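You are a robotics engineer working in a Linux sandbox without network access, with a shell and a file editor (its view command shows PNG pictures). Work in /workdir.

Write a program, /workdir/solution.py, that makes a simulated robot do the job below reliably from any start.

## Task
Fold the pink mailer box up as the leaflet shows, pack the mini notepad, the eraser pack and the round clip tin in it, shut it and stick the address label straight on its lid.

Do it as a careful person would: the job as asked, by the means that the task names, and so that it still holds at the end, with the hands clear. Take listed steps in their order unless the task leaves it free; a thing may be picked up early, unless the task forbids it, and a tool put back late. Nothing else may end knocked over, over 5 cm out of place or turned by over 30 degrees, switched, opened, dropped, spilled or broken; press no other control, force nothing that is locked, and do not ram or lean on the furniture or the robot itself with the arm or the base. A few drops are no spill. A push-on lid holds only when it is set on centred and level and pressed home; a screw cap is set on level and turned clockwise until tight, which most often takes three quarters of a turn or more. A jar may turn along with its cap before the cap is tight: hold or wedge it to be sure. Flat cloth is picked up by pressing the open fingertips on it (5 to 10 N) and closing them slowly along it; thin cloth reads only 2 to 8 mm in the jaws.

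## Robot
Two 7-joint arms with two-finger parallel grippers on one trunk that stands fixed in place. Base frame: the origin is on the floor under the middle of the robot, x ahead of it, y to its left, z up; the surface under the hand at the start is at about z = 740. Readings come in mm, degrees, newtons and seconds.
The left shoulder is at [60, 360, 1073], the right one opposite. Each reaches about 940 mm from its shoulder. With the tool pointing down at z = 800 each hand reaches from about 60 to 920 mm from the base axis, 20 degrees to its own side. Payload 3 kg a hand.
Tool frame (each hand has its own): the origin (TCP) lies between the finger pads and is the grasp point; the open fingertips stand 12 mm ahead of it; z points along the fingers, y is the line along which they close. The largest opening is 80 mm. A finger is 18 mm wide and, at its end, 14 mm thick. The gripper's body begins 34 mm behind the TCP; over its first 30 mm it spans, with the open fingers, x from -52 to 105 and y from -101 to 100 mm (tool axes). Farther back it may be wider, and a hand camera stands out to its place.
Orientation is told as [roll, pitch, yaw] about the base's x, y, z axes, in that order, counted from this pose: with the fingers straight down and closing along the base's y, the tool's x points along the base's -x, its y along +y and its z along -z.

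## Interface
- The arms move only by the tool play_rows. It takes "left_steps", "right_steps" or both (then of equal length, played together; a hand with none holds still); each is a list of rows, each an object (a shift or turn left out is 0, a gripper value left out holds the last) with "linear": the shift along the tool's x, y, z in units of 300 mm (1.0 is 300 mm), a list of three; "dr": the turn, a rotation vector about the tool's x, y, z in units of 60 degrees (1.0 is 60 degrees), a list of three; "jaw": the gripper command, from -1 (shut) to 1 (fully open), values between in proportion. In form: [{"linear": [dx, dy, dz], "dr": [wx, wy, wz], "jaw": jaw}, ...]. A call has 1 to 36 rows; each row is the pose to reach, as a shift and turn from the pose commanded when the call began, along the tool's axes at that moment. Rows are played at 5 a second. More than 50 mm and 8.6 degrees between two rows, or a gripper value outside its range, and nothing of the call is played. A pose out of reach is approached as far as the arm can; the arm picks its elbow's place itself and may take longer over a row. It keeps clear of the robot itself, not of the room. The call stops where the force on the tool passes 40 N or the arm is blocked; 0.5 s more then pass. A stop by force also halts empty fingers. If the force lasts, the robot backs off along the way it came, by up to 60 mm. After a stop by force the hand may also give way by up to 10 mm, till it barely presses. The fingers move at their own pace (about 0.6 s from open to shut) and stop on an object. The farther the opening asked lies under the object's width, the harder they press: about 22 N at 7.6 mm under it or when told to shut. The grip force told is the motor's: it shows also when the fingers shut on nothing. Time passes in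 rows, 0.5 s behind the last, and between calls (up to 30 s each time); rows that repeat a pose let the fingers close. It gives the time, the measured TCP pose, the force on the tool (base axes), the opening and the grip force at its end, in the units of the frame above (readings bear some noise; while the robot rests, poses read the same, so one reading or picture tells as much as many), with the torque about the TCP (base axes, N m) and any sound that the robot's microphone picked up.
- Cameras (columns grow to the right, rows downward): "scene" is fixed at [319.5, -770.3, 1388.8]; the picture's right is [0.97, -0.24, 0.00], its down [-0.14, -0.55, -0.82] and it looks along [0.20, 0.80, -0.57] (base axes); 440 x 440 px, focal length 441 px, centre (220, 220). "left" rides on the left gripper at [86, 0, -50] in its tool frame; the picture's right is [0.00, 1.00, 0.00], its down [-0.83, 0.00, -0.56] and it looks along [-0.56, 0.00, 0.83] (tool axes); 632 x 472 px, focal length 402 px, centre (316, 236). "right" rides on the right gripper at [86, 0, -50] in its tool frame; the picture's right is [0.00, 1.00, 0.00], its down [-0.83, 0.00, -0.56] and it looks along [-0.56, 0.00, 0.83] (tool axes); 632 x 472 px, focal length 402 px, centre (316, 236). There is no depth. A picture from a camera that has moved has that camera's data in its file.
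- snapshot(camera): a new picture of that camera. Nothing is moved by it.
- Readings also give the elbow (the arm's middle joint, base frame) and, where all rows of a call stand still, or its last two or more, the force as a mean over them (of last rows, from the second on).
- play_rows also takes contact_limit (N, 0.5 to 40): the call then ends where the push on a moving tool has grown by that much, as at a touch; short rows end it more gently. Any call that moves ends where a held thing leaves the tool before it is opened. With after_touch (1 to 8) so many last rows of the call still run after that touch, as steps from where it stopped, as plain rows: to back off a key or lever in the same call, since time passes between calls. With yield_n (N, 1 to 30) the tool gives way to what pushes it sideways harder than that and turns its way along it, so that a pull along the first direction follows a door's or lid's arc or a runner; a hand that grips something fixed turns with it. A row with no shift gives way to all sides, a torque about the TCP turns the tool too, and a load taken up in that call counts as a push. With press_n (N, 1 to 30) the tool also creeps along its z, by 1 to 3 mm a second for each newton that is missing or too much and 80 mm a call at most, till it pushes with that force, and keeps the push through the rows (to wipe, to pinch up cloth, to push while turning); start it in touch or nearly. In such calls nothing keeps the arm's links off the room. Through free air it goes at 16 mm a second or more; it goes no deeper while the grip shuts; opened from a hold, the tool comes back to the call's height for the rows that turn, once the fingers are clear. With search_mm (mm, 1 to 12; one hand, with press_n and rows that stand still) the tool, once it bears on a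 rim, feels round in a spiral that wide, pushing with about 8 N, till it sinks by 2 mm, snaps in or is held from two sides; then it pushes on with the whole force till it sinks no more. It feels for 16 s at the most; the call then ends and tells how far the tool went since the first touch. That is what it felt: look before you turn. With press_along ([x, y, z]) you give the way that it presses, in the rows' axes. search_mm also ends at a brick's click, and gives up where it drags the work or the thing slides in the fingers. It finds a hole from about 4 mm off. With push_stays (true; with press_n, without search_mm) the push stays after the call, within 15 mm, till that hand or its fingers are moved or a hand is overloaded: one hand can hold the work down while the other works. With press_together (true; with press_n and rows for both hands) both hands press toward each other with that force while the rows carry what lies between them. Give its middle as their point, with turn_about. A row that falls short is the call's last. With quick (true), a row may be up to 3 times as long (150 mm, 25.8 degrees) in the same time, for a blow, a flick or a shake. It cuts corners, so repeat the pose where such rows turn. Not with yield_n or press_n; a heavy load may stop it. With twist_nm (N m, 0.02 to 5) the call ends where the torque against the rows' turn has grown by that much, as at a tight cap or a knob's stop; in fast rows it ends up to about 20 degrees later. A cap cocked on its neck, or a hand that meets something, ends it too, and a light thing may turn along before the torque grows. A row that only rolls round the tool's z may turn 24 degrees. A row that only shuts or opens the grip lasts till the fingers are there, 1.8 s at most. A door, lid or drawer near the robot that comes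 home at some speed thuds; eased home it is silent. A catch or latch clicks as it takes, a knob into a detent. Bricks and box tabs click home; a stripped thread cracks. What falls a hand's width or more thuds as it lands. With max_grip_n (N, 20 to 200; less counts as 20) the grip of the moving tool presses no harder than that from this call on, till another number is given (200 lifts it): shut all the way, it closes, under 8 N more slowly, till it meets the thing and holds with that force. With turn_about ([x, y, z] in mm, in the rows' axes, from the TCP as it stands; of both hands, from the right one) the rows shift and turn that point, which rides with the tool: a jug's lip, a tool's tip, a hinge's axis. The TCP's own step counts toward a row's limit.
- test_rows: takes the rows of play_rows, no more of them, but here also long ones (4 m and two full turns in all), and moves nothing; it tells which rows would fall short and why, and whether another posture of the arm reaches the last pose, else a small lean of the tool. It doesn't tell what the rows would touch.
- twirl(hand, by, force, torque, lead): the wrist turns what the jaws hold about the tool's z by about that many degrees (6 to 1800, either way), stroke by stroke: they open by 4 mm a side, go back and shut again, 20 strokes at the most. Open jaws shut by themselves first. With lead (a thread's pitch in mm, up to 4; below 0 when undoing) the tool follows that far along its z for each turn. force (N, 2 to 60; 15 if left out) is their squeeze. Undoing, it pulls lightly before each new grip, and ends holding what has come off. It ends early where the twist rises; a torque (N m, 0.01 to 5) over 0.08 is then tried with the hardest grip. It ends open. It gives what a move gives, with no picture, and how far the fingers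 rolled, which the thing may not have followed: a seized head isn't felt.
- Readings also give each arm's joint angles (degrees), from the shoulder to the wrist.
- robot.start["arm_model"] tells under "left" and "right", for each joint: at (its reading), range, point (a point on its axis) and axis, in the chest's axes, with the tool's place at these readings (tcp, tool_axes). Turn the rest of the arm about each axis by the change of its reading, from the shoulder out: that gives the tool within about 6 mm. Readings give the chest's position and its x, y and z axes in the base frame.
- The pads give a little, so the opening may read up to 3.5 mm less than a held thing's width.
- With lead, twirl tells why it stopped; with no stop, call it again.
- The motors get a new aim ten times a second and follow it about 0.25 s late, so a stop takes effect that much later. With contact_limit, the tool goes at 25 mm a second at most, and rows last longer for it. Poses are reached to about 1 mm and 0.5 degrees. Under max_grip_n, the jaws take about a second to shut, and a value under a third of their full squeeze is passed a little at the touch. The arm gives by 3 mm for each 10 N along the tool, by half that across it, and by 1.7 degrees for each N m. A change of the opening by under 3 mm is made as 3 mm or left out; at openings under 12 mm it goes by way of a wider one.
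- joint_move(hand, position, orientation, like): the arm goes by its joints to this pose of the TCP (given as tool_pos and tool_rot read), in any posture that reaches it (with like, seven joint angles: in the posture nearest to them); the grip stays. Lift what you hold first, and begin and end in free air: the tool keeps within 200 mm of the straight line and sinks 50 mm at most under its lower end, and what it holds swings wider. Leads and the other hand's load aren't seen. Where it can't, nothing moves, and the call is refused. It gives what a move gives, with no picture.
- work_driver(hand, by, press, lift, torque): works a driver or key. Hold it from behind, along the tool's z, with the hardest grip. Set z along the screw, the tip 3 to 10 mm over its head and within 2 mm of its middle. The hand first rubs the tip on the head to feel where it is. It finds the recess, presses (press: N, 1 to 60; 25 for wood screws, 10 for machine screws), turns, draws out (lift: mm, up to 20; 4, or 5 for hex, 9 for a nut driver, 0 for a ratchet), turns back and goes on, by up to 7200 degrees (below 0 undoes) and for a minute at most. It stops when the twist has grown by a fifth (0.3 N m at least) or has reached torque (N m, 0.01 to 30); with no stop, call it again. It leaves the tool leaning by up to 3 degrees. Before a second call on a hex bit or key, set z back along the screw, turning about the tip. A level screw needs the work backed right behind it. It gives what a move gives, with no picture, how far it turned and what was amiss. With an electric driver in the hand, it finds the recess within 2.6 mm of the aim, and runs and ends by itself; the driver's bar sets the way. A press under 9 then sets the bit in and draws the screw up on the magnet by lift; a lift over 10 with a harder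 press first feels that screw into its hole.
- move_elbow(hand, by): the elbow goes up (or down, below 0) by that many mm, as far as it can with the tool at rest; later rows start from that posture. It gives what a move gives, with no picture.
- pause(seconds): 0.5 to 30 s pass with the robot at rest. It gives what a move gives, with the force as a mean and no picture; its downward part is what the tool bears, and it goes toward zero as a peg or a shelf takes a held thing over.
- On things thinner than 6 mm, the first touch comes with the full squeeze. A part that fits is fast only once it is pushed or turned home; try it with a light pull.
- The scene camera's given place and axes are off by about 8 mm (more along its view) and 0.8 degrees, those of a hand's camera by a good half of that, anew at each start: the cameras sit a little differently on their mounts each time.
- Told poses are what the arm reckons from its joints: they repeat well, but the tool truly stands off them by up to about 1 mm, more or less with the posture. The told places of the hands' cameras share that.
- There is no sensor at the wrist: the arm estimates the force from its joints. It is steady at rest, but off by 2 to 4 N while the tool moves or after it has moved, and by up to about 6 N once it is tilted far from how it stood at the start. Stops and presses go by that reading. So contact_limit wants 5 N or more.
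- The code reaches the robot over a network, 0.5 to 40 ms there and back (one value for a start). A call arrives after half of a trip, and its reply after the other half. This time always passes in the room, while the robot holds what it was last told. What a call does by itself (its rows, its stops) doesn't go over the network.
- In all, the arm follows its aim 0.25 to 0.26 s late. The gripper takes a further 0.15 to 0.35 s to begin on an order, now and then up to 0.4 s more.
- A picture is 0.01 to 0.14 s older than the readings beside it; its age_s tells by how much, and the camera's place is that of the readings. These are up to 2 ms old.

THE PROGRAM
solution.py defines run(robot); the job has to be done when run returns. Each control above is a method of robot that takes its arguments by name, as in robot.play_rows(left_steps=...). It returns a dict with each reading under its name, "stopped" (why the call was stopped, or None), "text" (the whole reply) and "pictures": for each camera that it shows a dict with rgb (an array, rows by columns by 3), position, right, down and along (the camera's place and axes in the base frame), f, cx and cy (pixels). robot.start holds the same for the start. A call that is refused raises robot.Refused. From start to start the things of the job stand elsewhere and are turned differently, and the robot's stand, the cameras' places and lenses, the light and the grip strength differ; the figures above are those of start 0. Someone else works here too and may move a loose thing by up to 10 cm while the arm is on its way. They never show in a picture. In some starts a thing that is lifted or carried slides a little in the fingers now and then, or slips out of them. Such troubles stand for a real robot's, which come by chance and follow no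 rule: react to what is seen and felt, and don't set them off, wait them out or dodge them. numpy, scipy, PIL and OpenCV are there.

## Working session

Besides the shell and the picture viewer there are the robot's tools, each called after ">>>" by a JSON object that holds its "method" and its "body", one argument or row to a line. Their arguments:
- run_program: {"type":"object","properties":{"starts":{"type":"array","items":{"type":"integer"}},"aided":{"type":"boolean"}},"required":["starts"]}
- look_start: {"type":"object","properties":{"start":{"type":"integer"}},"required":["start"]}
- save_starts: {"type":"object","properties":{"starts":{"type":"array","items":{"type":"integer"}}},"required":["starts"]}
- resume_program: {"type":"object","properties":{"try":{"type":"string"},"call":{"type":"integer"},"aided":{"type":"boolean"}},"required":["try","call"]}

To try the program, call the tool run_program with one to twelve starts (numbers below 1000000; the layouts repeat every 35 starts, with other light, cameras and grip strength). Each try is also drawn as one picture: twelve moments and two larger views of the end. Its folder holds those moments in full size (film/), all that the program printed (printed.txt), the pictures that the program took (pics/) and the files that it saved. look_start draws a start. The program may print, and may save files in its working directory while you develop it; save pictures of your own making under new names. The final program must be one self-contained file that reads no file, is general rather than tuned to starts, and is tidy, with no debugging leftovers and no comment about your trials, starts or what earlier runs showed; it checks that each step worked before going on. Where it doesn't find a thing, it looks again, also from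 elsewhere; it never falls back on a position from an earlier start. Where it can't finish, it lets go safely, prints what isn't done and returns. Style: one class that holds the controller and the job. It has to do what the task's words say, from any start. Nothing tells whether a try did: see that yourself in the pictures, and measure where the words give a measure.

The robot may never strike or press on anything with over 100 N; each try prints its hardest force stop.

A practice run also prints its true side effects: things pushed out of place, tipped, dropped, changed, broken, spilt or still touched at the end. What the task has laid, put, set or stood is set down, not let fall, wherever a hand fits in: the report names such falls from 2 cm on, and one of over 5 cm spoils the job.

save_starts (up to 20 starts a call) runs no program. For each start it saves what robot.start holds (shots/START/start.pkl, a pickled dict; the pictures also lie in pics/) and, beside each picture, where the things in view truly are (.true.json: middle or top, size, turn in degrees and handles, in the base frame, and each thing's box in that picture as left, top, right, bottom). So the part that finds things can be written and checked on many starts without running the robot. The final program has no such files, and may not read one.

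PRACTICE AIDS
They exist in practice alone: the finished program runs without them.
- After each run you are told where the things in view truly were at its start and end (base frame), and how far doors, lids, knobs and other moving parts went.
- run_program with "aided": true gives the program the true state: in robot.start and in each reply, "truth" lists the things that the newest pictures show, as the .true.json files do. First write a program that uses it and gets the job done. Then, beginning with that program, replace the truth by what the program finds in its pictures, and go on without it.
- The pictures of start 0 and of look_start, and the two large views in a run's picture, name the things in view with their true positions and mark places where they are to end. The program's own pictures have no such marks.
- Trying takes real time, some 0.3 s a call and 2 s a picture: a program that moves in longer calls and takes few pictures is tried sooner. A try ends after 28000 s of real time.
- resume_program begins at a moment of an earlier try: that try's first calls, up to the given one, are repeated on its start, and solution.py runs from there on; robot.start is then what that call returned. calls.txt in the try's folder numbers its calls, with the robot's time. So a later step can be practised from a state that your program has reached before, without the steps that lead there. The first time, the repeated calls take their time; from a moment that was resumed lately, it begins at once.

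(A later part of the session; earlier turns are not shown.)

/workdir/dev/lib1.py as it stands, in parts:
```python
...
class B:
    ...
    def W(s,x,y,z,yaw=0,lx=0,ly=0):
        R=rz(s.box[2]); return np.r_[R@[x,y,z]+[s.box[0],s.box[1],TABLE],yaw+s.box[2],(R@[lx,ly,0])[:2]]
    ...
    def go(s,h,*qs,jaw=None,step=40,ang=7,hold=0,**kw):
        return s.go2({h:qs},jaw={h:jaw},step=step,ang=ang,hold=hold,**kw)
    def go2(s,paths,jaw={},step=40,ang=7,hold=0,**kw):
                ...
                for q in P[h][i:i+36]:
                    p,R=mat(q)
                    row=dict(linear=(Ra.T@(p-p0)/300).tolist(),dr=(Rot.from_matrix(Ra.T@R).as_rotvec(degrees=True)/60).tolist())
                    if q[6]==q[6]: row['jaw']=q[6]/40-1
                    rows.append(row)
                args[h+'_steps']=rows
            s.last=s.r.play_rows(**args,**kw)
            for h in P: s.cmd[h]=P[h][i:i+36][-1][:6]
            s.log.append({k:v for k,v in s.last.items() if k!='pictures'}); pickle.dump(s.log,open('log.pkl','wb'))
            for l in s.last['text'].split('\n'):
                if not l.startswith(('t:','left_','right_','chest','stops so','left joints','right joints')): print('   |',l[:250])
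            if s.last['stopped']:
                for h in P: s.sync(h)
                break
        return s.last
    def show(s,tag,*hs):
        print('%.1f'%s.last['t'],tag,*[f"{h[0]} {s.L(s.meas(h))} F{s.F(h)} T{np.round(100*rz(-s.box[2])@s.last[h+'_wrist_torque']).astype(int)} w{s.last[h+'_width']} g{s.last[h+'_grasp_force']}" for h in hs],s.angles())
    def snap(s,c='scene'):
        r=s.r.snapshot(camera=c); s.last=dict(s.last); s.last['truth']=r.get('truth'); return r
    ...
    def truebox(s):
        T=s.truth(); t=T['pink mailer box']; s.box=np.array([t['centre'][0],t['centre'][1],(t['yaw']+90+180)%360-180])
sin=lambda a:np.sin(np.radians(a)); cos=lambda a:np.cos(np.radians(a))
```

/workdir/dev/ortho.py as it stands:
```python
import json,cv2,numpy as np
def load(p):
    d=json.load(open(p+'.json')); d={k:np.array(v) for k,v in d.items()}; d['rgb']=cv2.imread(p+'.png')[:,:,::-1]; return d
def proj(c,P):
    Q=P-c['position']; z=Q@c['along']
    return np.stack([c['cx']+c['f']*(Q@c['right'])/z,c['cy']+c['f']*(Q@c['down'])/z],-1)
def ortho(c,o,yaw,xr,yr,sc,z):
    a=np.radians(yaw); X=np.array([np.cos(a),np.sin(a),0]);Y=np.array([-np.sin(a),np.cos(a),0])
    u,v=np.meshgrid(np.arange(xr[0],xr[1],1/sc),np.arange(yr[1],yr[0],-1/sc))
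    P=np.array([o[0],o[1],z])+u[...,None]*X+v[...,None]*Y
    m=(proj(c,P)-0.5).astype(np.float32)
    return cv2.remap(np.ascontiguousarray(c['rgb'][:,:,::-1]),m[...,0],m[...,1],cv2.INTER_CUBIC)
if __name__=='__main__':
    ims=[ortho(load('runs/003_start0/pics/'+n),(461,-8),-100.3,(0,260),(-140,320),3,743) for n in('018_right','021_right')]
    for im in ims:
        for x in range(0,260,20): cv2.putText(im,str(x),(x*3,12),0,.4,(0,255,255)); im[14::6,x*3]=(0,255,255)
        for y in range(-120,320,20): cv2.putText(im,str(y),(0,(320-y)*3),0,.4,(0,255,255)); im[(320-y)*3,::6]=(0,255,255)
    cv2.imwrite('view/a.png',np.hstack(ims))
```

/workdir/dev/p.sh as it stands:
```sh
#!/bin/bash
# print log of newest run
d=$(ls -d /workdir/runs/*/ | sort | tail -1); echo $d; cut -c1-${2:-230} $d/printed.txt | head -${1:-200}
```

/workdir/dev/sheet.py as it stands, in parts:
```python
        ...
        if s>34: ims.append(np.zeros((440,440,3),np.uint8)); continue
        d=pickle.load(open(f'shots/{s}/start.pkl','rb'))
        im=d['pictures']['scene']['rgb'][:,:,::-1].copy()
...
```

>>> {"method": "run_program", "body": {
  "starts": [26],
  "aided": true
}}

```text
start 26: the program ran to its end; ended at 35 s after 31 calls; force stops 0; side effects: order box is still touched; picture: runs/009_start26/film.png
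truly, at the start (base frame, mm): pink mailer box middle [542.0, -19.0, 741.0], turned -93.0 degrees; mini notepad middle [457.0, 250.0, 748.0], turned -68.0 degrees; pink mailer box inside top [546.0, -19.0, 743.0], turned -93.0 degrees; eraser pack middle [552.0, 320.0, 748.0], turned 55.0 degrees; round clip tin middle [728.0, 329.0, 748.0], turned 83.0 degrees; address label middle [541.0, -384.0, 815.0], turned -104.0 degrees; pink mailer box left inner wall middle [554.0, 183.0, 741.0], turned to 0.0 degrees (shut 90.0, open 0.0); pink mailer box left wall top middle [552.0, 146.0, 741.0], turned to 0.0 degrees (shut 90.0, open 0.0); pink mailer box left outer wall middle [550.0, 109.0, 741.0], turned to -0.0 degrees (shut 90.0, open 0.0); pink mailer box left front ear middle [460.0, 101.0, 741.0], turned to -0.0 degrees (shut 90.0, open 0.0); pink mailer box left back ear middle [638.0, 90.0, 741.0], turned to 0.0 degrees (shut 90.0, open 0.0); pink mailer box right back ear middle [625.0, -139.0, 741.0], turned to 0.0 degrees (shut 90.0, open 0.0); pink mailer box right lid wing middle [716.0, -137.0, 741.0], turned to 0.0 degrees (shut 90.0, open 0.0); pink mailer box right outer wall middle [535.0, -147.0, 741.0], turned to -0.0 degrees (shut 90.0, open 0.0); pink mailer box right wall top middle [532.0, -185.0, 741.0], turned to 0.0 degrees (shut 90.0, open 0.0); pink mailer box right inner wall middle [530.0, -222.0, 741.0], turned to 0.0 degrees (shut 90.0, open 0.0)
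truly, at the end (base frame, mm): pink mailer box middle [543.0, -20.0, 741.0], turned -93.0 degrees; mini notepad middle [457.0, 250.0, 748.0], turned -68.0 degrees; pink mailer box inside top [547.0, -20.0, 743.0], turned -93.0 degrees; eraser pack middle [552.0, 320.0, 748.0], turned 55.0 degrees; round clip tin middle [728.0, 329.0, 748.0], turned 83.0 degrees; address label middle [541.0, -384.0, 815.0], turned -104.0 degrees; pink mailer box back wall middle [634.0, -25.0, 741.0], turned to 0.0 degrees (shut 90.0, open 0.0); pink mailer box front wall middle [452.0, -14.0, 742.0], turned to 0.0 degrees (shut 90.0, open 0.0); pink mailer box left outer wall middle [551.0, 108.0, 741.0], turned to 0.0 degrees (shut 90.0, open 0.0); pink mailer box right outer wall middle [535.0, -147.0, 742.0], turned to 0.0 degrees (shut 90.0, open 0.0); pink mailer box left back ear middle [639.0, 90.0, 741.0], turned to 0.0 degrees (shut 90.0, open 0.0); pink mailer box right back ear middle [626.0, -140.0, 742.0], turned to 0.0 degrees (shut 90.0, open 0.0); pink mailer box left front ear middle [460.0, 101.0, 742.0], turned to 0.0 degrees (shut 90.0, open 0.0); pink mailer box right front ear middle [447.0, -129.0, 742.0], turned to 0.0 degrees (shut 90.0, open 0.0); pink mailer box left wall top middle [553.0, 146.0, 742.0], turned to -0.0 degrees (shut 90.0, open 0.0); pink mailer box right lid wing middle [717.0, -138.0, 742.0], turned to -0.0 degrees (shut 90.0, open 0.0)
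truly, parts that move: pink mailer box left inner wall turns from 90 (shut) to 0 (open) degrees: 0 at the start, 0 to 0 on the way, 0 at the end; pink mailer box left wall top turns from 90 (shut) to 0 (open) degrees: 0 at the start, 0 to 0 on the way, -0 at the end; pink mailer box left outer wall turns from 90 (shut) to 0 (open) degrees: -0 at the start, -0 to -0 on the way, 0 at the end; pink mailer box left front ear turns from 90 (shut) to 0 (open) degrees: -0 at the start, -0 to -0 on the way, 0 at the end; pink mailer box left back ear turns from 90 (shut) to 0 (open) degrees: 0 at the start, 0 to 0 on the way, 0 at the end; pink mailer box right back ear turns from 90 (shut) to 0 (open) degrees: 0 at the start, 0 to 0 on the way, 0 at the end; pink mailer box right lid wing turns from 90 (shut) to 0 (open) degrees: 0 at the start, 0 to 0 on the way, -0 at the end; pink mailer box right outer wall turns from 90 (shut) to 0 (open) degrees: -0 at the start, -0 to -0 on the way, 0 at the end
.6 up r [  -0.  -214.9   40.2   90.    -0.1    0. ] F[-0.4 -1.3  0.1] T[-2 -8  6] w0.0 g17.3 box[542.0, -19.0, 741.0],-93.0,0
11.7 up r [  -0.1 -199.6   45.4   90.     0.     0. ] F[ 0.  -2.3 -0.6] T[ 15 -19 -10] w0.0 g17.3 box[542.0, -19.0, 741.0],-93.0,0
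12.8 up r [  -0.3 -184.8   45.7   90.    -0.1    0. ] F[ 0.6 -3.6 -0.1] T[ 40 -24   1] w0.0 g17.6 box[542.0, -19.0, 741.0],-93.0,0
14.3 back r [  -0.2 -234.3   45.    90.    -0.1   -0.1] F[ 0.5 -0.1  0.2] T[-2 20  8] w0.0 g17.9 box[542.0, -19.0, 741.0],-93.0,0
   | right hand out of reach, approached as far as the arm can: row 10 (row 10: the arm is stretched; short by 15.0 mm and 2.0 degrees)
21.9 a l [ 10.6  -0.1  10.6 -35.3 -10.6  15.8] F[-7.   3.6 26.5] T[ 81 -32  34] w78.8 g0.0 r [272.8 -53.  106.3  37.5  -0.2  -0.2] F[-1.4 -1.1  0. ] T[ -2 -23  11] w0.0 g17.2 box[543.0, -19.0, 741.0],-93.0,0
22.8 in r [269.8 -55.4 106.   37.5  -0.2  -0.2] F[-0.4 -0.2 -0.6] T[-11 -25  23] w0.0 g17.0 box[543.0, -19.0, 741.0],-93.0,0
23.7 in r [269.  -56.5 106.7  37.5  -0.2  -0.2] F[-0.2 -0.  -0.8] T[-14  -3  15] w0.0 g17.8 box[543.0, -19.0, 741.0],-93.0,0
24.6 in r [268.5 -56.5 106.2  37.5  -0.2  -0.2] F[-0.3 -0.  -0.4] T[-8 -1 11] w0.0 g17.7 box[543.0, -19.0, 741.0],-93.0,0
25.6 in r [267.1 -57.6 106.   37.5  -0.2  -0.2] F[-0.2  0.6  0. ] T[-10  -3   8] w0.0 g17.3 box[543.0, -20.0, 741.0],-93.0,0
26.5 in r [266.3 -58.6 105.8  37.5  -0.2  -0.2] F[-0.1  1.  -0.3] T[-16   2   8] w0.0 g17.8 box[543.0, -20.0, 741.0],-93.0,0
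27.4 in r [266.4 -58.4 106.2  37.5  -0.2  -0.2] F[ 0.   1.  -0.2] T[-16   2   7] w0.0 g17.6 box[543.0, -20.0, 741.0],-93.0,0
28.3 in r [264.7 -58.9 105.7  37.5  -0.2  -0.2] F[-0.5  0.6 -0.8] T[ -7 -13  12] w0.0 g17.6 box[543.0, -20.0, 741.0],-93.0,0
29.2 in r [264.2 -60.3 106.1  37.5  -0.2  -0.2] F[-0.2  0.3 -0.8] T[ -9 -20  20] w0.0 g17.6 box[543.0, -20.0, 741.0],-93.0,0
30.1 in r [263.5 -60.3 106.2  37.5  -0.2  -0.2] F[-0.7 -0.1 -0.7] T[ -1 -25  27] w0.0 g17.5 box[543.0, -20.0, 741.0],-93.0,0
31.0 in r [262.5 -61.3 105.8  37.5  -0.2  -0.2] F[ 0.2 -0.1 -0.4] T[ -8 -15  29] w0.0 g17.9 box[543.0, -20.0, 741.0],-93.0,0
32.3 up r [254.8 -67.1 134.4  37.5  -0.2  -0.2] F[-0.2 -0.5 -1. ] T[ -3 -18  14] w0.0 g17.8 box[543.0, -20.0, 741.0],-93.0,0
33.4 up r [249.8 -70.7 140.3  37.5  -0.2  -0.2] F[ 0.3  0.  -0.7] T[-9  6  8] w0.0 g17.4 box[543.0, -20.0, 741.0],-93.0,0
34.5 up r [238.3 -80.2 145.3  37.5  -0.2  -0.2] F[-0.8  0.9 -0.1] T[-17   1  10] w0.0 g17.3 box[543.0, -20.0, 741.0],-93.0,0
44.609771728515625
```

```bash
cd /workdir; dev/p.sh 8
```

```text
/workdir/runs/009_start26/
6.1 a l [  0.4  -0.2   6.  -89.9  -0.1  19.9] F[-6.5  3.9 19.8] T[-3 22 -4] w80.1 g0.0 r [   2.5 -254.5   10.6   89.2   -1.     2.2] F[ -4.1 -11.8  21.4] T[-134  -40  -18] w0.0 g17.9 box[542.0, -19.0, 741.0],-93.0,0
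7.0 in r [   3.1 -250.2   10.1   89.1   -0.9    2.2] F[ -2.5 -13.4  21.2] T[-135  -16  -27] w0.0 g17.7 box[542.0, -19.0, 741.0],-93.0,0
8.3 up r [  -0.6 -237.1   29.4   89.9    0.     0. ] F[-0.7 -1.  -1.7] T[  4 -23  -7] w0.0 g18.1 box[542.0, -19.0, 741.0],-93.0,0
9.5 up r [  -0.5 -229.7   34.9   90.    -0.1    0. ] F[-0.8 -1.2 -1.1] T[ -1 -23  18] w0.0 g18.0 box[542.0, -19.0, 741.0],-93.0,0
10.6 up r [  -0.  -214.9   40.2   90.    -0.1    0. ] F[-0.4 -1.3  0.1] T[-2 -8  6] w0.0 g17.3 box[542.0, -19.0, 741.0],-93.0,0
11.7 up r [  -0.1 -199.6   45.4   90.     0.     0. ] F[ 0.  -2.3 -0.6] T[ 15 -19 -10] w0.0 g17.3 box[542.0, -19.0, 741.0],-93.0,0
12.8 up r [  -0.3 -184.8   45.7   90.    -0.1    0. ] F[ 0.6 -3.6 -0.1] T[ 40 -24   1] w0.0 g17.6 box[542.0, -19.0, 741.0],-93.0,0
14.3 back r [  -0.2 -234.3   45.    90.    -0.1   -0.1] F[ 0.5 -0.1  0.2] T[-2 20  8] w0.0 g17.9 box[542.0, -19.0, 741.0],-93.0,0
```

```bash
cd /workdir; cat > dev/maps.py <<'E'
import pickle,json,cv2,numpy as np,sys
sys.path.insert(0,'dev')
from ortho import proj
sc=0.3
X,Y=np.meshgrid(np.arange(1150,100,-1/sc),np.arange(600,-750,-1/sc),indexing='ij')
P=np.stack([X,Y,np.full_like(X,741)],-1)
ims=[]
for s in range(35):
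    d=pickle.load(open(f'shots/{s}/start.pkl','rb'))
    im=np.zeros(X.shape+(3,),np.uint8)
    for c in ('scene',):
        p=d['pictures'][c]; m=(proj(p,P)-.5).astype(np.float32)
        o=cv2.remap(np.ascontiguousarray(p['rgb'][:,:,::-1]),m[...,0],m[...,1],cv2.INTER_LINEAR)
        im=np.where((o.sum(2)>0)[...,None],o,im)
    im=np.ascontiguousarray(im)
    px=lambda x,y:(int((600-y)*sc),int((1150-x)*sc))
    for y in(360,-360): cv2.circle(im,px(60,y),int(830*sc),(255,255,0),1)
    cv2.drawMarker(im,px(500,0),(0,255,0),0,10)
    cv2.putText(im,str(s),(3,20),0,.7,(0,255,255),2); ims.append(im)
ims.append(np.zeros_like(im))
for g in range(2):
    I=ims[g*18:g*18+18]+[np.zeros_like(im)]*2
    cv2.imwrite(f'view/m{g}.png',np.vstack([np.hstack(I[i*5:i*5+5]) for i in range(4)]))
E
python3 dev/maps.py
```

```text
(no output)
```

View /workdir/view/m0.png

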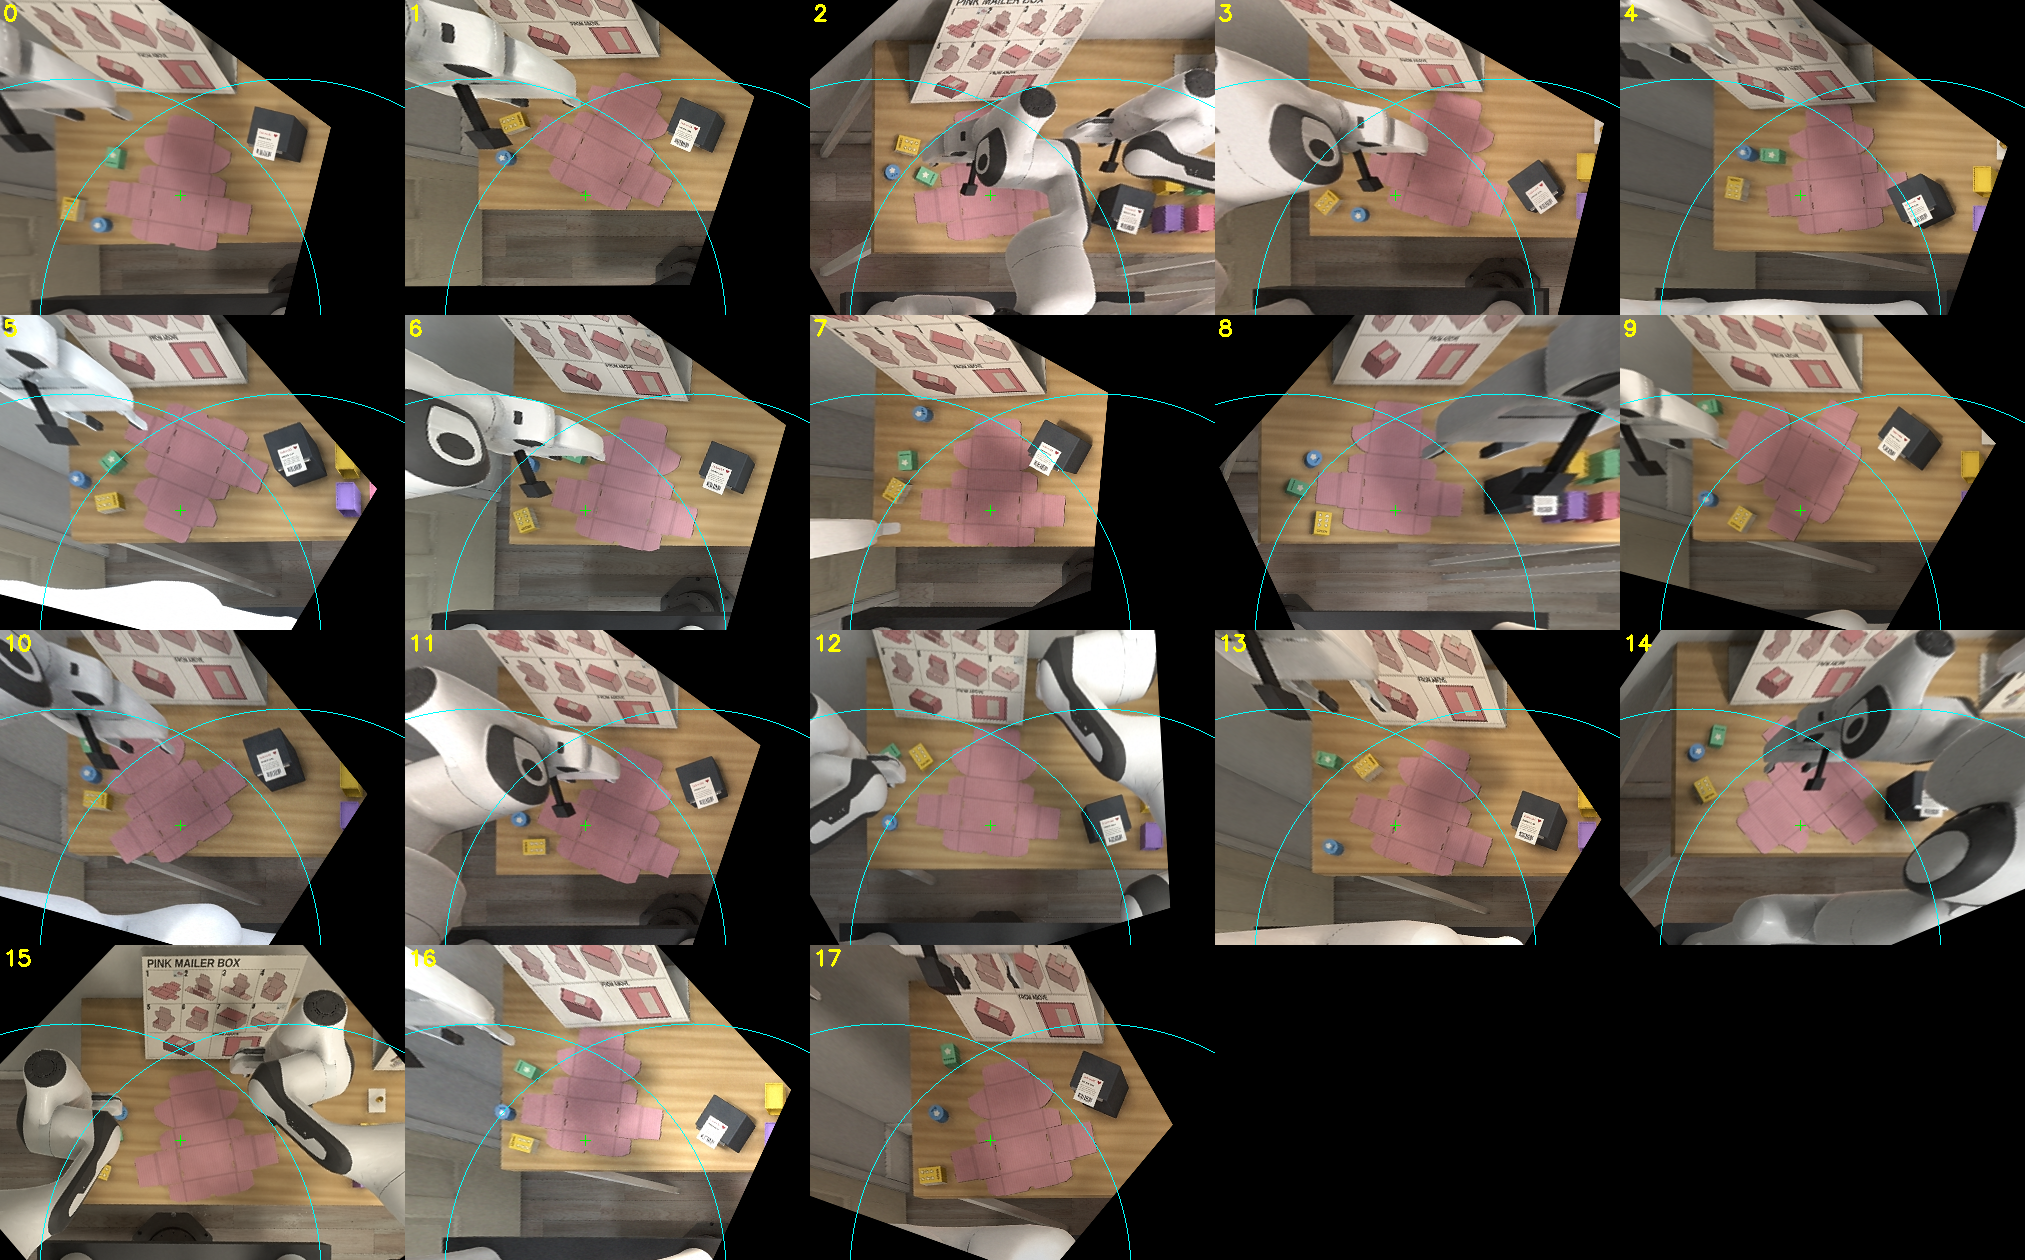

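View /workdir/view/m1.png

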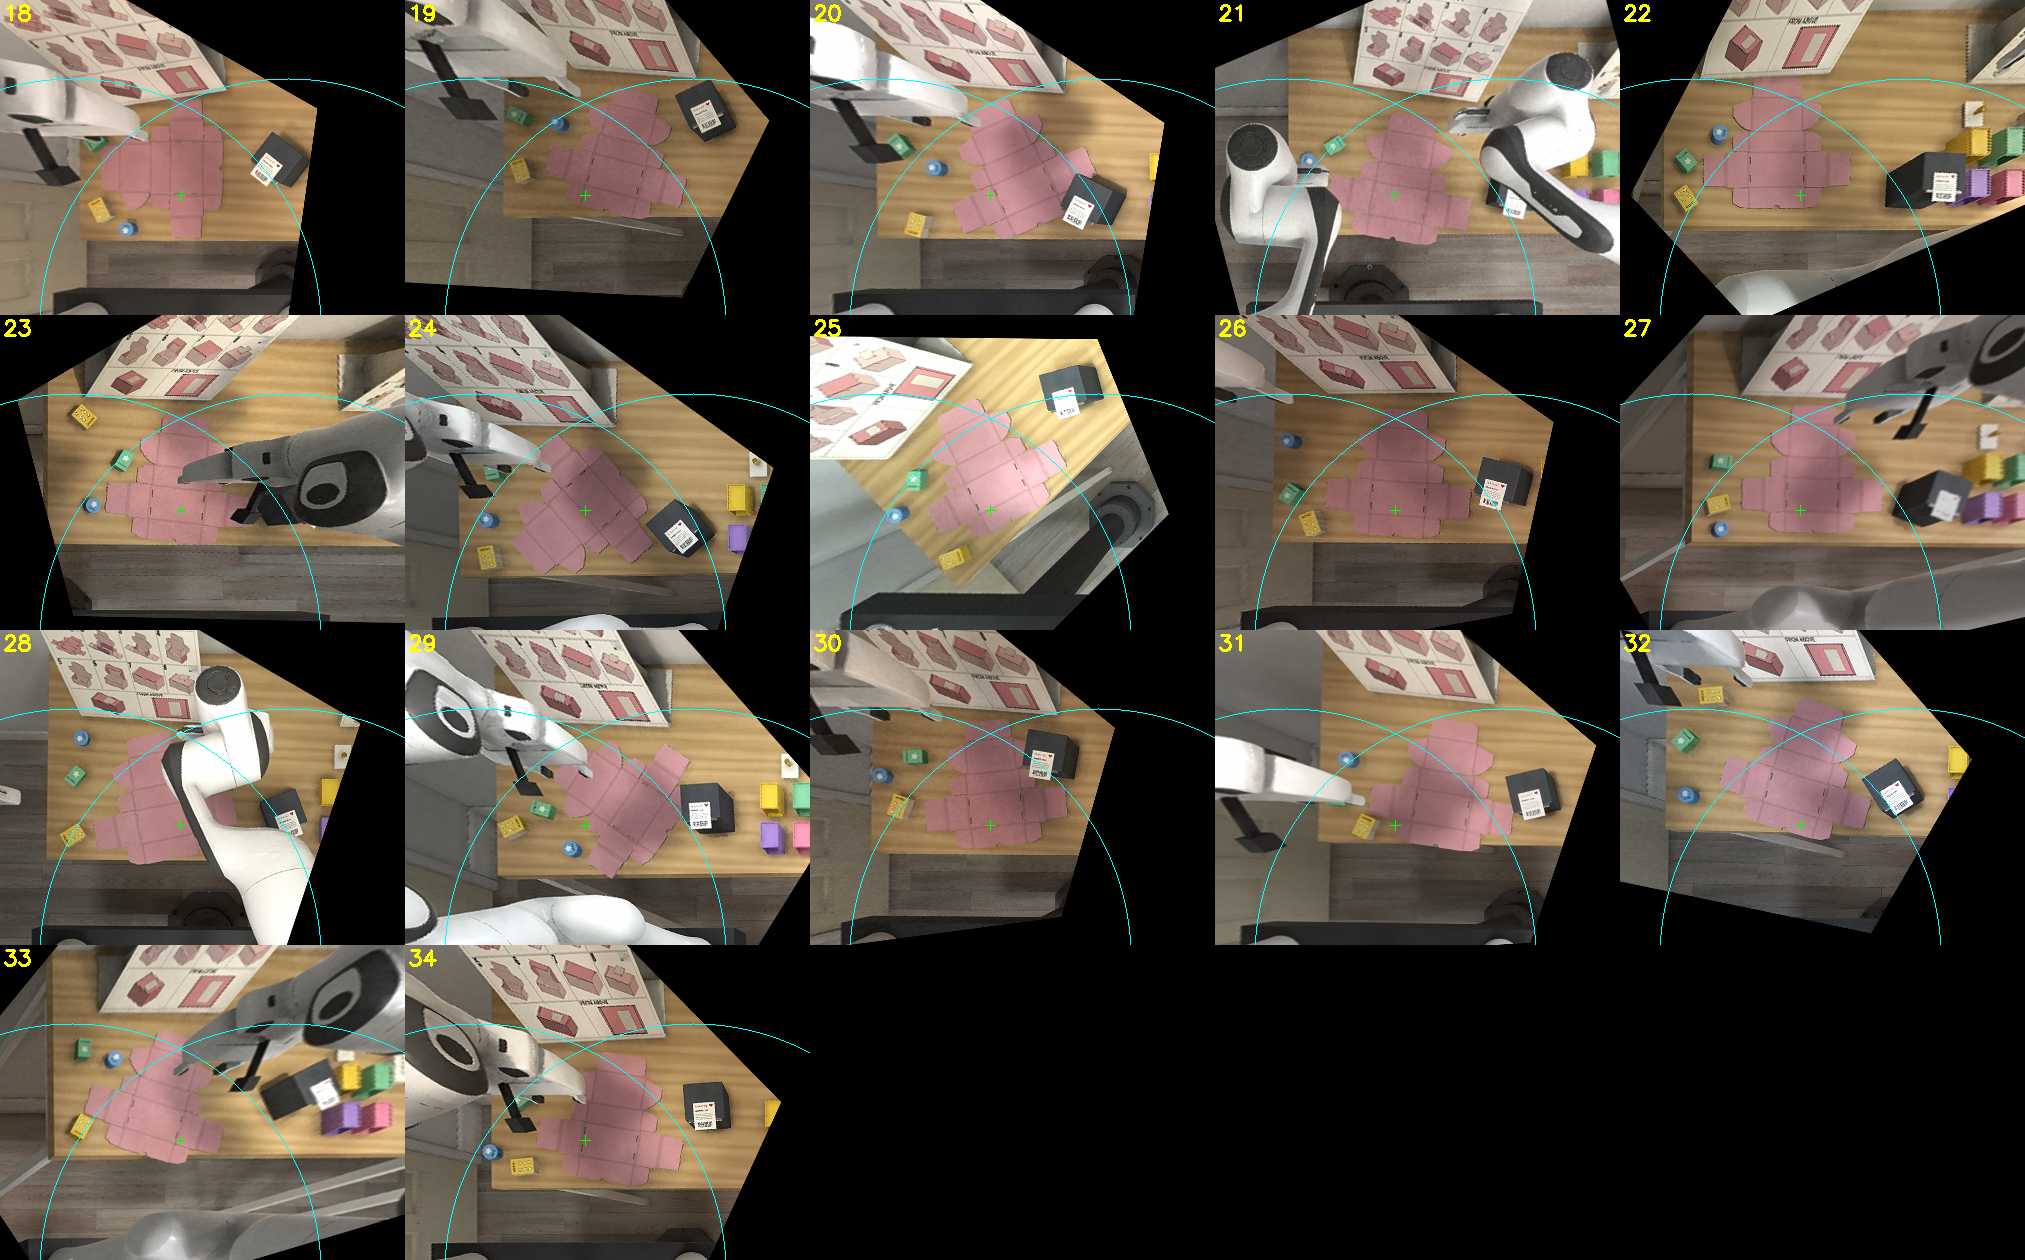

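>>> {"method": "run_program", "body": {
  "starts": [0],
  "aided": true
}}

```text
start 0: the program ran to its end; ended at 34 s after 30 calls; force stops 2, the hardest at 40 N; side effects: order box is still touched; picture: runs/010_start0/film.png
truly, at the start (base frame, mm): pink mailer box middle [461.0, -8.0, 741.0], turned -100.0 degrees; mini notepad middle [459.0, 330.0, 748.0], turned -101.0 degrees; pink mailer box inside top [464.0, -9.0, 743.0], turned -100.0 degrees; eraser pack middle [623.0, 186.0, 748.0], turned -102.0 degrees; round clip tin middle [407.0, 236.0, 748.0], turned 23.0 degrees; address label middle [624.0, -355.0, 815.0], turned -104.0 degrees; pink mailer box right lid wing middle [619.0, -146.0, 741.0], turned to 0.0 degrees (shut 90.0, open 0.0); pink mailer box right back ear middle [528.0, -137.0, 741.0], turned to 0.0 degrees (shut 90.0, open 0.0); pink mailer box lid middle [638.0, -40.0, 741.0], turned to -0.0 degrees (shut 90.0, open 0.0); pink mailer box right outer wall middle [438.0, -134.0, 741.0], turned to -0.0 degrees (shut 90.0, open 0.0); pink mailer box back wall middle [550.0, -24.0, 741.0], turned to -0.0 degrees (shut 90.0, open 0.0); pink mailer box right wall top middle [431.0, -171.0, 741.0], turned to 0.0 degrees (shut 90.0, open 0.0); label feeder middle [666.0, -365.0, 777.0], turned -104.0 degrees; pink mailer box right inner wall middle [424.0, -208.0, 741.0], turned to 0.0 degrees (shut 90.0, open 0.0); pink mailer box tuck flap middle [722.0, -56.0, 741.0], turned to -0.0 degrees (shut 90.0, open 0.0); pink mailer box right front ear middle [352.0, -105.0, 741.0], turned to -0.0 degrees (shut 90.0, open 0.0)
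truly, at the end (base frame, mm): pink mailer box middle [453.0, 5.0, 741.0], turned -102.0 degrees; pink mailer box inside top [457.0, 4.0, 743.0], turned -102.0 degrees; eraser pack middle [623.0, 186.0, 748.0], turned -102.0 degrees; round clip tin middle [407.0, 236.0, 748.0], turned 23.0 degrees; address label middle [624.0, -355.0, 815.0], turned -104.0 degrees; pink mailer box tuck flap middle [713.0, -49.0, 742.0], turned to 1.0 degrees (shut 90.0, open 0.0); pink mailer box back wall middle [542.0, -13.0, 741.0], turned to 0.0 degrees (shut 90.0, open 0.0); pink mailer box front wall middle [364.0, 23.0, 742.0], turned to 0.2 degrees (shut 90.0, open 0.0); pink mailer box right outer wall middle [427.0, -120.0, 742.0], turned to 0.3 degrees (shut 90.0, open 0.0); pink mailer box right back ear middle [517.0, -126.0, 742.0], turned to 0.1 degrees (shut 90.0, open 0.0); pink mailer box lid middle [630.0, -32.0, 742.0], turned to 0.0 degrees (shut 90.0, open 0.0); pink mailer box left outer wall middle [479.0, 130.0, 742.0], turned to 0.1 degrees (shut 90.0, open 0.0); pink mailer box left back ear middle [564.0, 100.0, 742.0], turned to 0.2 degrees (shut 90.0, open 0.0); pink mailer box right front ear middle [342.0, -89.0, 742.0], turned to 0.0 degrees (shut 90.0, open 0.0); pink mailer box left front ear middle [389.0, 136.0, 742.0], turned to 0.2 degrees (shut 90.0, open 0.0); pink mailer box right wall top middle [419.0, -157.0, 742.0], turned to -0.3 degrees (shut 90.0, open 0.0)
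truly, parts that move: pink mailer box right lid wing turns from 90 (shut) to 0 (open) degrees: 0 at the start, 0 to 0 on the way, 0 at the end; pink mailer box right back ear turns from 90 (shut) to 0 (open) degrees: 0 at the start, 0 to 0.1 on the way, 0.1 at the end; pink mailer box lid turns from 90 (shut) to 0 (open) degrees: -0 at the start, -0 to 8.4 on the way, 0 at the end; pink mailer box right outer wall turns from 90 (shut) to 0 (open) degrees: -0 at the start, -0 to 0.7 on the way, 0.3 at the end; pink mailer box back wall turns from 90 (shut) to 0 (open) degrees: -0 at the start, -0 to 2.1 on the way, 0 at the end; pink mailer box right wall top turns from 90 (shut) to 0 (open) degrees: 0 at the start, -0.8 to 12 on the way, -0.3 at the end; pink mailer box right inner wall turns from 90 (shut) to 0 (open) degrees: 0 at the start, -0.6 to 12.6 on the way, -0.5 at the end; pink mailer box tuck flap turns from 90 (shut) to 0 (open) degrees: -0 at the start, -0 to 11.4 on the way, 1 at the end
.3] F[-0.2 -7.7  2. ] T[ -4 -22   5] w0.0 g17.2 riw=13 box[461.0, -7.0, 741.0],-100.0,0
   | stopped in row 2 (left hand): the force on the tool passed its limit at 40 N (the readings are from after the stop); the commanded pose is now the measured one
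12.3 up r [  -0.5 -235.7   31.8   89.8    0.     0.2] F[-1.   1.5  0.2] T[-13  -2  15] w0.0 g17.4 riw=-1 box[463.0, 0.0, 742.0],-101.0,0
13.8 up r [   0.4 -212.2   40.    89.8    0.     0.2] F[-1.4  0.5 -1.8] T[-11 -15  20] w0.0 g17.3 riw=-1 box[463.0, 0.0, 741.0],-101.0,0
15.0 up r [   0.8 -196.7   45.2   89.8    0.     0.2] F[-1.5  2.   1.3] T[-35  -8   1] w0.0 g17.1 riw=-1 box[463.0, 0.0, 741.0],-101.0,0
16.1 up r [   0.4 -182.2   45.2   89.8    0.     0.2] F[-1.1  0.8 -1.4] T[-31  -9  11] w0.0 g17.4 riw=-1 box[463.0, 0.0, 741.0],-101.0,0
17.7 back r [   0.5 -232.1   45.5   89.8    0.     0.2] F[-1.9  1.5  0.2] T[-9  0 12] w0.0 g17.3 row=1 rwt=-1 box[463.0, 0.0, 741.0],-101.0,0
25.2 a l [ 11.4   0.6  11.7 -29.8 -10.7  16. ] F[-5.3 -0.6 12.6] T[ 57 -34   9] w79.1 g0.1 r [312.9  -0.9   0.4   0.   -0.    0.1] F[-1.1  1.   1.2] T[-5  9 18] w0.0 g17.6 row=1 rwt=-1 box[464.0, 0.0, 741.0],-101.0,0
26.2 in r [308.4  -1.1   0.7   0.   -0.    0.1] F[-1.3  0.6  0.6] T[-1  8 16] w0.0 g17.1 row=1 box[464.0, 0.0, 741.0],-101.0,0
27.1 in r [308.5  -1.2   0.5   0.   -0.    0.1] F[-1.3  0.5  0.7] T[ 0  8 16] w0.0 g17.5 row=1 box[464.0, 0.0, 741.0],-101.0,0
28.0 in r [308.1  -1.5   0.9  -0.   -0.2   0.1] F[2.5 1.7 0.8] T[-8  3 13] w0.0 g18.4 row=1 box[464.0, 0.0, 741.0],-101.0,0
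28.9 in r [308.2  -1.8   1.   -0.   -0.3   0.1] F[3.7 1.4 0.9] T[-8 -3 10] w0.0 g16.8 row=1 box[464.0, 0.0, 741.0],-101.0,0
29.9 in r [308.1  -2.    1.2  -0.1  -0.4   0.1] F[5.9 0.1 1.1] T[-4 -4 12] w0.0 g17.0 row=1 box[464.0, 0.0, 741.0],-101.0,0
30.8 in r [307.5  -2.6   1.8  -0.2  -0.4   0. ] F[7.5 0.1 1.4] T[-6 -6 14] w0.0 g17.5 row=1 box[463.0, 0.0, 741.0],-101.0,0
32.1 up r [302.4  -4.3  32.5  -0.3  -0.6   0. ] F[12.3 -0.8  2.9] T[ -5 -22   9] w0.0 g16.8 bw=2 ld=6 tf=3 box[461.0, 1.0, 741.0],-101.0,0
33.3 up r [295.9  -4.6  38.5  -0.4  -0.8   0. ] F[15.2 -1.7  2.2] T[-7 -7  6] w0.0 g17.2 ld=8 row=1 tf=11 box[457.0, 3.0, 741.0],-102.0,0
   | stopped in row 2 (left hand): the force on the tool passed its limit at 40 N (the readings are from after the stop); the commanded pose is now the measured one
34.1 up r [295.   -4.7  37.9  -0.4  -0.7   0. ] F[-2.4  1.6  1.2] T[ -8 -18   7] w0.0 g17.1 tf=1 box[453.0, 5.0, 741.0],-102.0,0
54.436134815216064
```

```bash
cd /workdir; dev/p.sh 12
```

```text
/workdir/runs/010_start0/
6.3 a l [  0.3  -0.2   5.9 -89.9  -0.   19.7] F[-7.3  2.5 19.8] T[ 3 -4 12] w80.1 g0.1 r [  -0.8 -250.     1.4   89.9    0.     0. ] F[-2.   1.7  0.8] T[-11 -19  17] w0.0 g17.3 box[461.0, -8.0, 741.0],-100.0,0
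7.2 in r [  -0.3 -244.9    1.4   89.9    0.     0. ] F[-1.4 -0.3 -0.2] T[ -3 -26   7] w0.0 g17.5 box[461.0, -8.0, 741.0],-100.0,0
8.2 in r [  -0.5 -244.8    1.5   89.8    0.     0.1] F[-1.  -2.1 -0.4] T[ -5 -25   7] w0.0 g18.0 box[461.0, -8.0, 741.0],-100.0,0
9.1 in r [  -0.5 -244.7    1.5   89.8    0.     0.2] F[-0.9 -5.  -0.3] T[ -7 -26   6] w0.0 g17.7 box[461.0, -8.0, 741.0],-100.0,0
10.0 in r [  -0.5 -244.6    1.3   89.7    0.1    0.2] F[-1.  -7.7  0. ] T[ -9 -27   6] w0.0 g17.2 box[461.0, -8.0, 741.0],-100.0,0
11.3 up r [  -0.3 -237.3   30.5   89.7    0.1    0.3] F[-0.2 -7.7  2. ] T[ -4 -22   5] w0.0 g17.2 riw=13 box[461.0, -7.0, 741.0],-100.0,0
   | stopped in row 2 (left hand): the force on the tool passed its limit at 40 N (the readings are from after the stop); the commanded pose is now the measured one
12.3 up r [  -0.5 -235.7   31.8   89.8    0.     0.2] F[-1.   1.5  0.2] T[-13  -2  15] w0.0 g17.4 riw=-1 box[463.0, 0.0, 742.0],-101.0,0
13.8 up r [   0.4 -212.2   40.    89.8    0.     0.2] F[-1.4  0.5 -1.8] T[-11 -15  20] w0.0 g17.3 riw=-1 box[463.0, 0.0, 741.0],-101.0,0
15.0 up r [   0.8 -196.7   45.2   89.8    0.     0.2] F[-1.5  2.   1.3] T[-35  -8   1] w0.0 g17.1 riw=-1 box[463.0, 0.0, 741.0],-101.0,0
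16.1 up r [   0.4 -182.2   45.2   89.8    0.     0.2] F[-1.1  0.8 -1.4] T[-31  -9  11] w0.0 g17.4 riw=-1 box[463.0, 0.0, 741.0],-101.0,0
17.7 back r [   0.5 -232.1   45.5   89.8    0.     0.2] F[-1.9  1.5  0.2] T[-9  0 12] w0.0 g17.3 row=1 rwt=-1 box[463.0, 0.0, 741.0],-101.0,0
```

```bash
cd /workdir
cat dev/lib1.py > solution.py; cat >> solution.py <<'E'
def run(robot):
    b=B(robot); b.truebox(); W=b.W; h='right'
    b.go2({'left':[W(0,40,120,-90,0,15),W(0,40,15,-90,0,15)],'right':[W(0,-255,150,90),W(0,-255,15,90)]},jaw={'right':0,'left':80})
    b.go2({'left':[W(0,40,-1,-90,0,15)],'right':[W(0,-250,1.0,90)]},step=6,hold=1)
    b.go(h,W(0,-242.5,1.0,90),hold=1); b.show('in',h,'left')
    def C(y,z,l): # leading corner at y,z, leaning right by l
        return W(0,y-9*cos(l),z-9*sin(l)+1,90,0,-l)
    b.go(h,C(-232.5,10,0),C(-230.5,20,5),C(-228,30,12),C(-223,42,19),C(-216,55,26),step=15,hold=0); b.snap(); b.show('up',h,'left')
    b.go(h,C(-205,68,40),step=8,hold=1); b.show('up',h,'left')
    b.go(h,C(-195,62,50),step=8,hold=1); b.show('up',h,'left')
    b.go(h,C(-180,62,50),step=8,hold=1); b.show('up',h,'left');  b.snap()
    b.go(h,C(-160,55,50),step=8,hold=1); b.show('up',h,'left')
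    b.go(h,C(-140,50,50),step=8,hold=1); b.show('up',h,'left'); b.snap()
    for y in (-120,-95,-75,-60):
        b.go(h,C(y,50,50),step=10,hold=2); b.show('push',h)
        b.go(h,C(y-65,50,50),step=20,hold=2); b.show('back',h)
    b.snap()
    b.last=robot.pause(seconds=5); b.show('wait',h)
    print(time.time()-b.t0)
E
```

```text
(no output)
```

>>> {"method": "run_program", "body": {
  "starts": [0],
  "aided": true
}}

```text
start 0: the program ran to its end; ended at 37 s after 22 calls; force stops 0; side effects: order box is still touched; picture: runs/011_start0/film.png
truly, at the start (base frame, mm): pink mailer box middle [461.0, -8.0, 741.0], turned -100.0 degrees; mini notepad middle [459.0, 330.0, 748.0], turned -101.0 degrees; pink mailer box inside top [464.0, -9.0, 743.0], turned -100.0 degrees; eraser pack middle [623.0, 186.0, 748.0], turned -102.0 degrees; round clip tin middle [407.0, 236.0, 748.0], turned 23.0 degrees; address label middle [624.0, -355.0, 815.0], turned -104.0 degrees; pink mailer box right lid wing middle [619.0, -146.0, 741.0], turned to 0.0 degrees (shut 90.0, open 0.0); pink mailer box right back ear middle [528.0, -137.0, 741.0], turned to 0.0 degrees (shut 90.0, open 0.0); pink mailer box lid middle [638.0, -40.0, 741.0], turned to -0.0 degrees (shut 90.0, open 0.0); pink mailer box right outer wall middle [438.0, -134.0, 741.0], turned to -0.0 degrees (shut 90.0, open 0.0); pink mailer box back wall middle [550.0, -24.0, 741.0], turned to -0.0 degrees (shut 90.0, open 0.0); pink mailer box right wall top middle [431.0, -171.0, 741.0], turned to 0.0 degrees (shut 90.0, open 0.0); label feeder middle [666.0, -365.0, 777.0], turned -104.0 degrees; pink mailer box right inner wall middle [424.0, -208.0, 741.0], turned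 to 0.0 degrees (shut 90.0, open 0.0); pink mailer box tuck flap middle [722.0, -56.0, 741.0], turned to -0.0 degrees (shut 90.0, open 0.0); pink mailer box right front ear middle [352.0, -105.0, 741.0], turned to -0.0 degrees (shut 90.0, open 0.0)
truly, at the end (base frame, mm): pink mailer box middle [461.0, -7.0, 741.0], turned -101.0 degrees; mini notepad middle [459.0, 330.0, 748.0], turned -101.0 degrees; pink mailer box inside top [465.0, -8.0, 743.0], turned -101.0 degrees; eraser pack middle [623.0, 186.0, 748.0], turned -102.0 degrees; round clip tin middle [407.0, 236.0, 748.0], turned 23.0 degrees; address label middle [624.0, -355.0, 815.0], turned -104.0 degrees; pink mailer box right outer wall middle [438.0, -133.0, 741.0], turned to 0.0 degrees (shut 90.0, open 0.0); pink mailer box right wall top middle [431.0, -170.0, 742.0], turned to 0.7 degrees (shut 90.0, open 0.0); pink mailer box right inner wall middle [424.0, -207.0, 742.0], turned to 0.8 degrees (shut 90.0, open 0.0); pink mailer box left outer wall middle [485.0, 119.0, 741.0], turned to 0.0 degrees (shut 90.0, open 0.0); pink mailer box back wall middle [551.0, -24.0, 741.0], turned to 0.0 degrees (shut 90.0, open 0.0); pink mailer box front wall middle [372.0, 10.0, 742.0], turned to 0.1 degrees (shut 90.0, open 0.0); pink mailer box right back ear middle [528.0, -136.0, 742.0], turned to -0.0 degrees (shut 90.0, open 0.0); pink mailer box right front ear middle [352.0, -104.0, 742.0], turned to 0.0 degrees (shut 90.0, open 0.0); pink mailer box left back ear middle [570.0, 90.0, 742.0], turned to 0.0 degrees (shut 90.0, open 0.0); pink mailer box left front ear middle [394.0, 123.0, 742.0], turned to 0.0 degrees (shut 90.0, open 0.0)
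truly, parts that move: pink mailer box right lid wing turns from 90 (shut) to 0 (open) degrees: 0 at the start, 0 to 0 on the way, -0 at the end; pink mailer box right back ear turns from 90 (shut) to 0 (open) degrees: 0 at the start, 0 to 0 on the way, -0 at the end; pink mailer box lid turns from 90 (shut) to 0 (open) degrees: -0 at the start, -0 to -0 on the way, -0 at the end; pink mailer box right outer wall turns from 90 (shut) to 0 (open) degrees: -0 at the start, -0 to 0.1 on the way, 0 at the end; pink mailer box back wall turns from 90 (shut) to 0 (open) degrees: -0 at the start, -0 to -0 on the way, 0 at the end; pink mailer box right wall top turns from 90 (shut) to 0 (open) degrees: 0 at the start, 0 to 0.7 on the way, 0.7 at the end; pink mailer box right inner wall turns from 90 (shut) to 0 (open) degrees: 0 at the start, 0 to 0.8 on the way, 0.8 at the end; pink mailer box tuck flap turns from 90 (shut) to 0 (open) degrees: -0 at the start, -0 to -0 on the way, 0 at the end
w80.1 g0.0 box[461.0, -8.0, 741.0],-100.0,0
8.8 up r [  -0.4 -223.8   53.    89.9   -0.3  -25.8] F[-1.9  2.4  0.1] T[-12   2  16] w0.0 g17.4 l [  0.6  40.2   5.3 -90.   -0.   15. ] F[-3.5  2.5 14.7] T[-2 26  2] w80.1 g0.1 riw=1 box[461.0, -7.0, 741.0],-101.0,0
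10.1 up r [  -0.  -211.6   63.7   90.    -0.   -39.9] F[ 0.8  1.1 -0.7] T[11 25 33] w0.0 g17.6 l [  0.7  40.2   5.3 -90.   -0.   15. ] F[-3.5  1.9 14.7] T[-3 23  2] w80.1 g0.0 riw=1 box[461.0, -7.0, 741.0],-101.0,0
11.3 up r [  -0.2 -200.5   56.5   89.9   -0.1  -50.1] F[-0.1  0.2 -1.3] T[27 13 45] w0.0 g17.3 l [  0.7  40.1   5.3 -90.   -0.   15. ] F[-3.5  2.9 14.7] T[-2 20  7] w80.1 g0.0 riw=1 box[461.0, -7.0, 741.0],-101.0,0
12.4 up r [  -0.1 -185.1   57.    89.8   -0.2  -50.1] F[-0.4  0.9 -1.4] T[24  6 40] w0.0 g17.3 l [  0.7  40.1   5.3 -90.   -0.   15. ] F[-3.8  2.4 15.1] T[-2 22  4] w80.1 g0.1 riw=1 box[461.0, -7.0, 741.0],-101.0,0
13.8 up r [  -0.3 -165.2   49.6   89.9   -0.1  -50.1] F[ 0.8  2.4 -2.3] T[16 11 58] w0.0 g16.9 l [  0.7  40.1   5.3 -90.   -0.   15. ] F[-3.7  2.2 15.3] T[-2 20  4] w80.1 g0.1 box[461.0, -7.0, 741.0],-101.0,0
15.1 up r [  -0.2 -145.4   44.2   89.8   -0.2  -50.1] F[ 0.4  2.1 -0.5] T[-9 23 40] w0.0 g17.2 l [  0.7  40.1   5.3 -90.   -0.   15. ] F[-3.6  2.1 15.2] T[-2 19  4] w80.1 g0.1 box[461.0, -7.0, 741.0],-101.0,0
16.6 push r [  -0.6 -126.1   44.4   89.8   -0.2  -50.1] F[-0.4  0.9 -1. ] T[-1  2 39] w0.0 g17.5 box[461.0, -7.0, 741.0],-101.0,0
18.4 back r [  -0.3 -190.6   44.2   89.8   -0.2  -50.1] F[ 1.4  2.9 -1. ] T[ 9 18 60] w0.0 g17.0 box[461.0, -7.0, 741.0],-101.0,0
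21.1 push r [  -0.4 -100.7   44.6   89.9   -0.1  -50.1] F[ 0.7  0.2 -1.6] T[25 20 50] w0.0 g17.8 box[461.0, -7.0, 741.0],-101.0,0
22.8 back r [  -0.7 -165.8   44.8   89.8   -0.2  -50.1] F[ 0.7  2.5 -2.4] T[22 23 31] w0.0 g17.5 box[461.0, -7.0, 741.0],-101.0,0
25.6 push r [ -0.5 -80.8  44.7  89.9  -0.1 -50.1] F[ 0.9  1.5 -2. ] T[22 11 39] w0.0 g17.2 box[461.0, -7.0, 741.0],-101.0,0
27.3 back r [  -0.7 -145.6   44.    89.8   -0.2  -50.1] F[ 0.1  2.2 -1.8] T[19 35 38] w0.0 g17.7 box[461.0, -7.0, 741.0],-101.0,0
30.0 push r [ -0.  -65.5  44.5  89.9  -0.1 -50.1] F[ 0.9  1.5 -1.2] T[13 19 44] w0.0 g16.9 box[461.0, -7.0, 741.0],-101.0,0
31.8 back r [  -0.4 -130.1   44.6   89.9   -0.1  -50.1] F[ 0.3  1.7 -0.9] T[13 25 41] w0.0 g17.2 box[461.0, -7.0, 741.0],-101.0,0
37.3 wait r [  -0.3 -130.1   44.6   89.9   -0.1  -50.1] F[ 0.3  1.8 -0.9] T[12 24 42] w0.0 g17.2 box[461.0, -7.0, 741.0],-101.0,0
56.23564600944519
```

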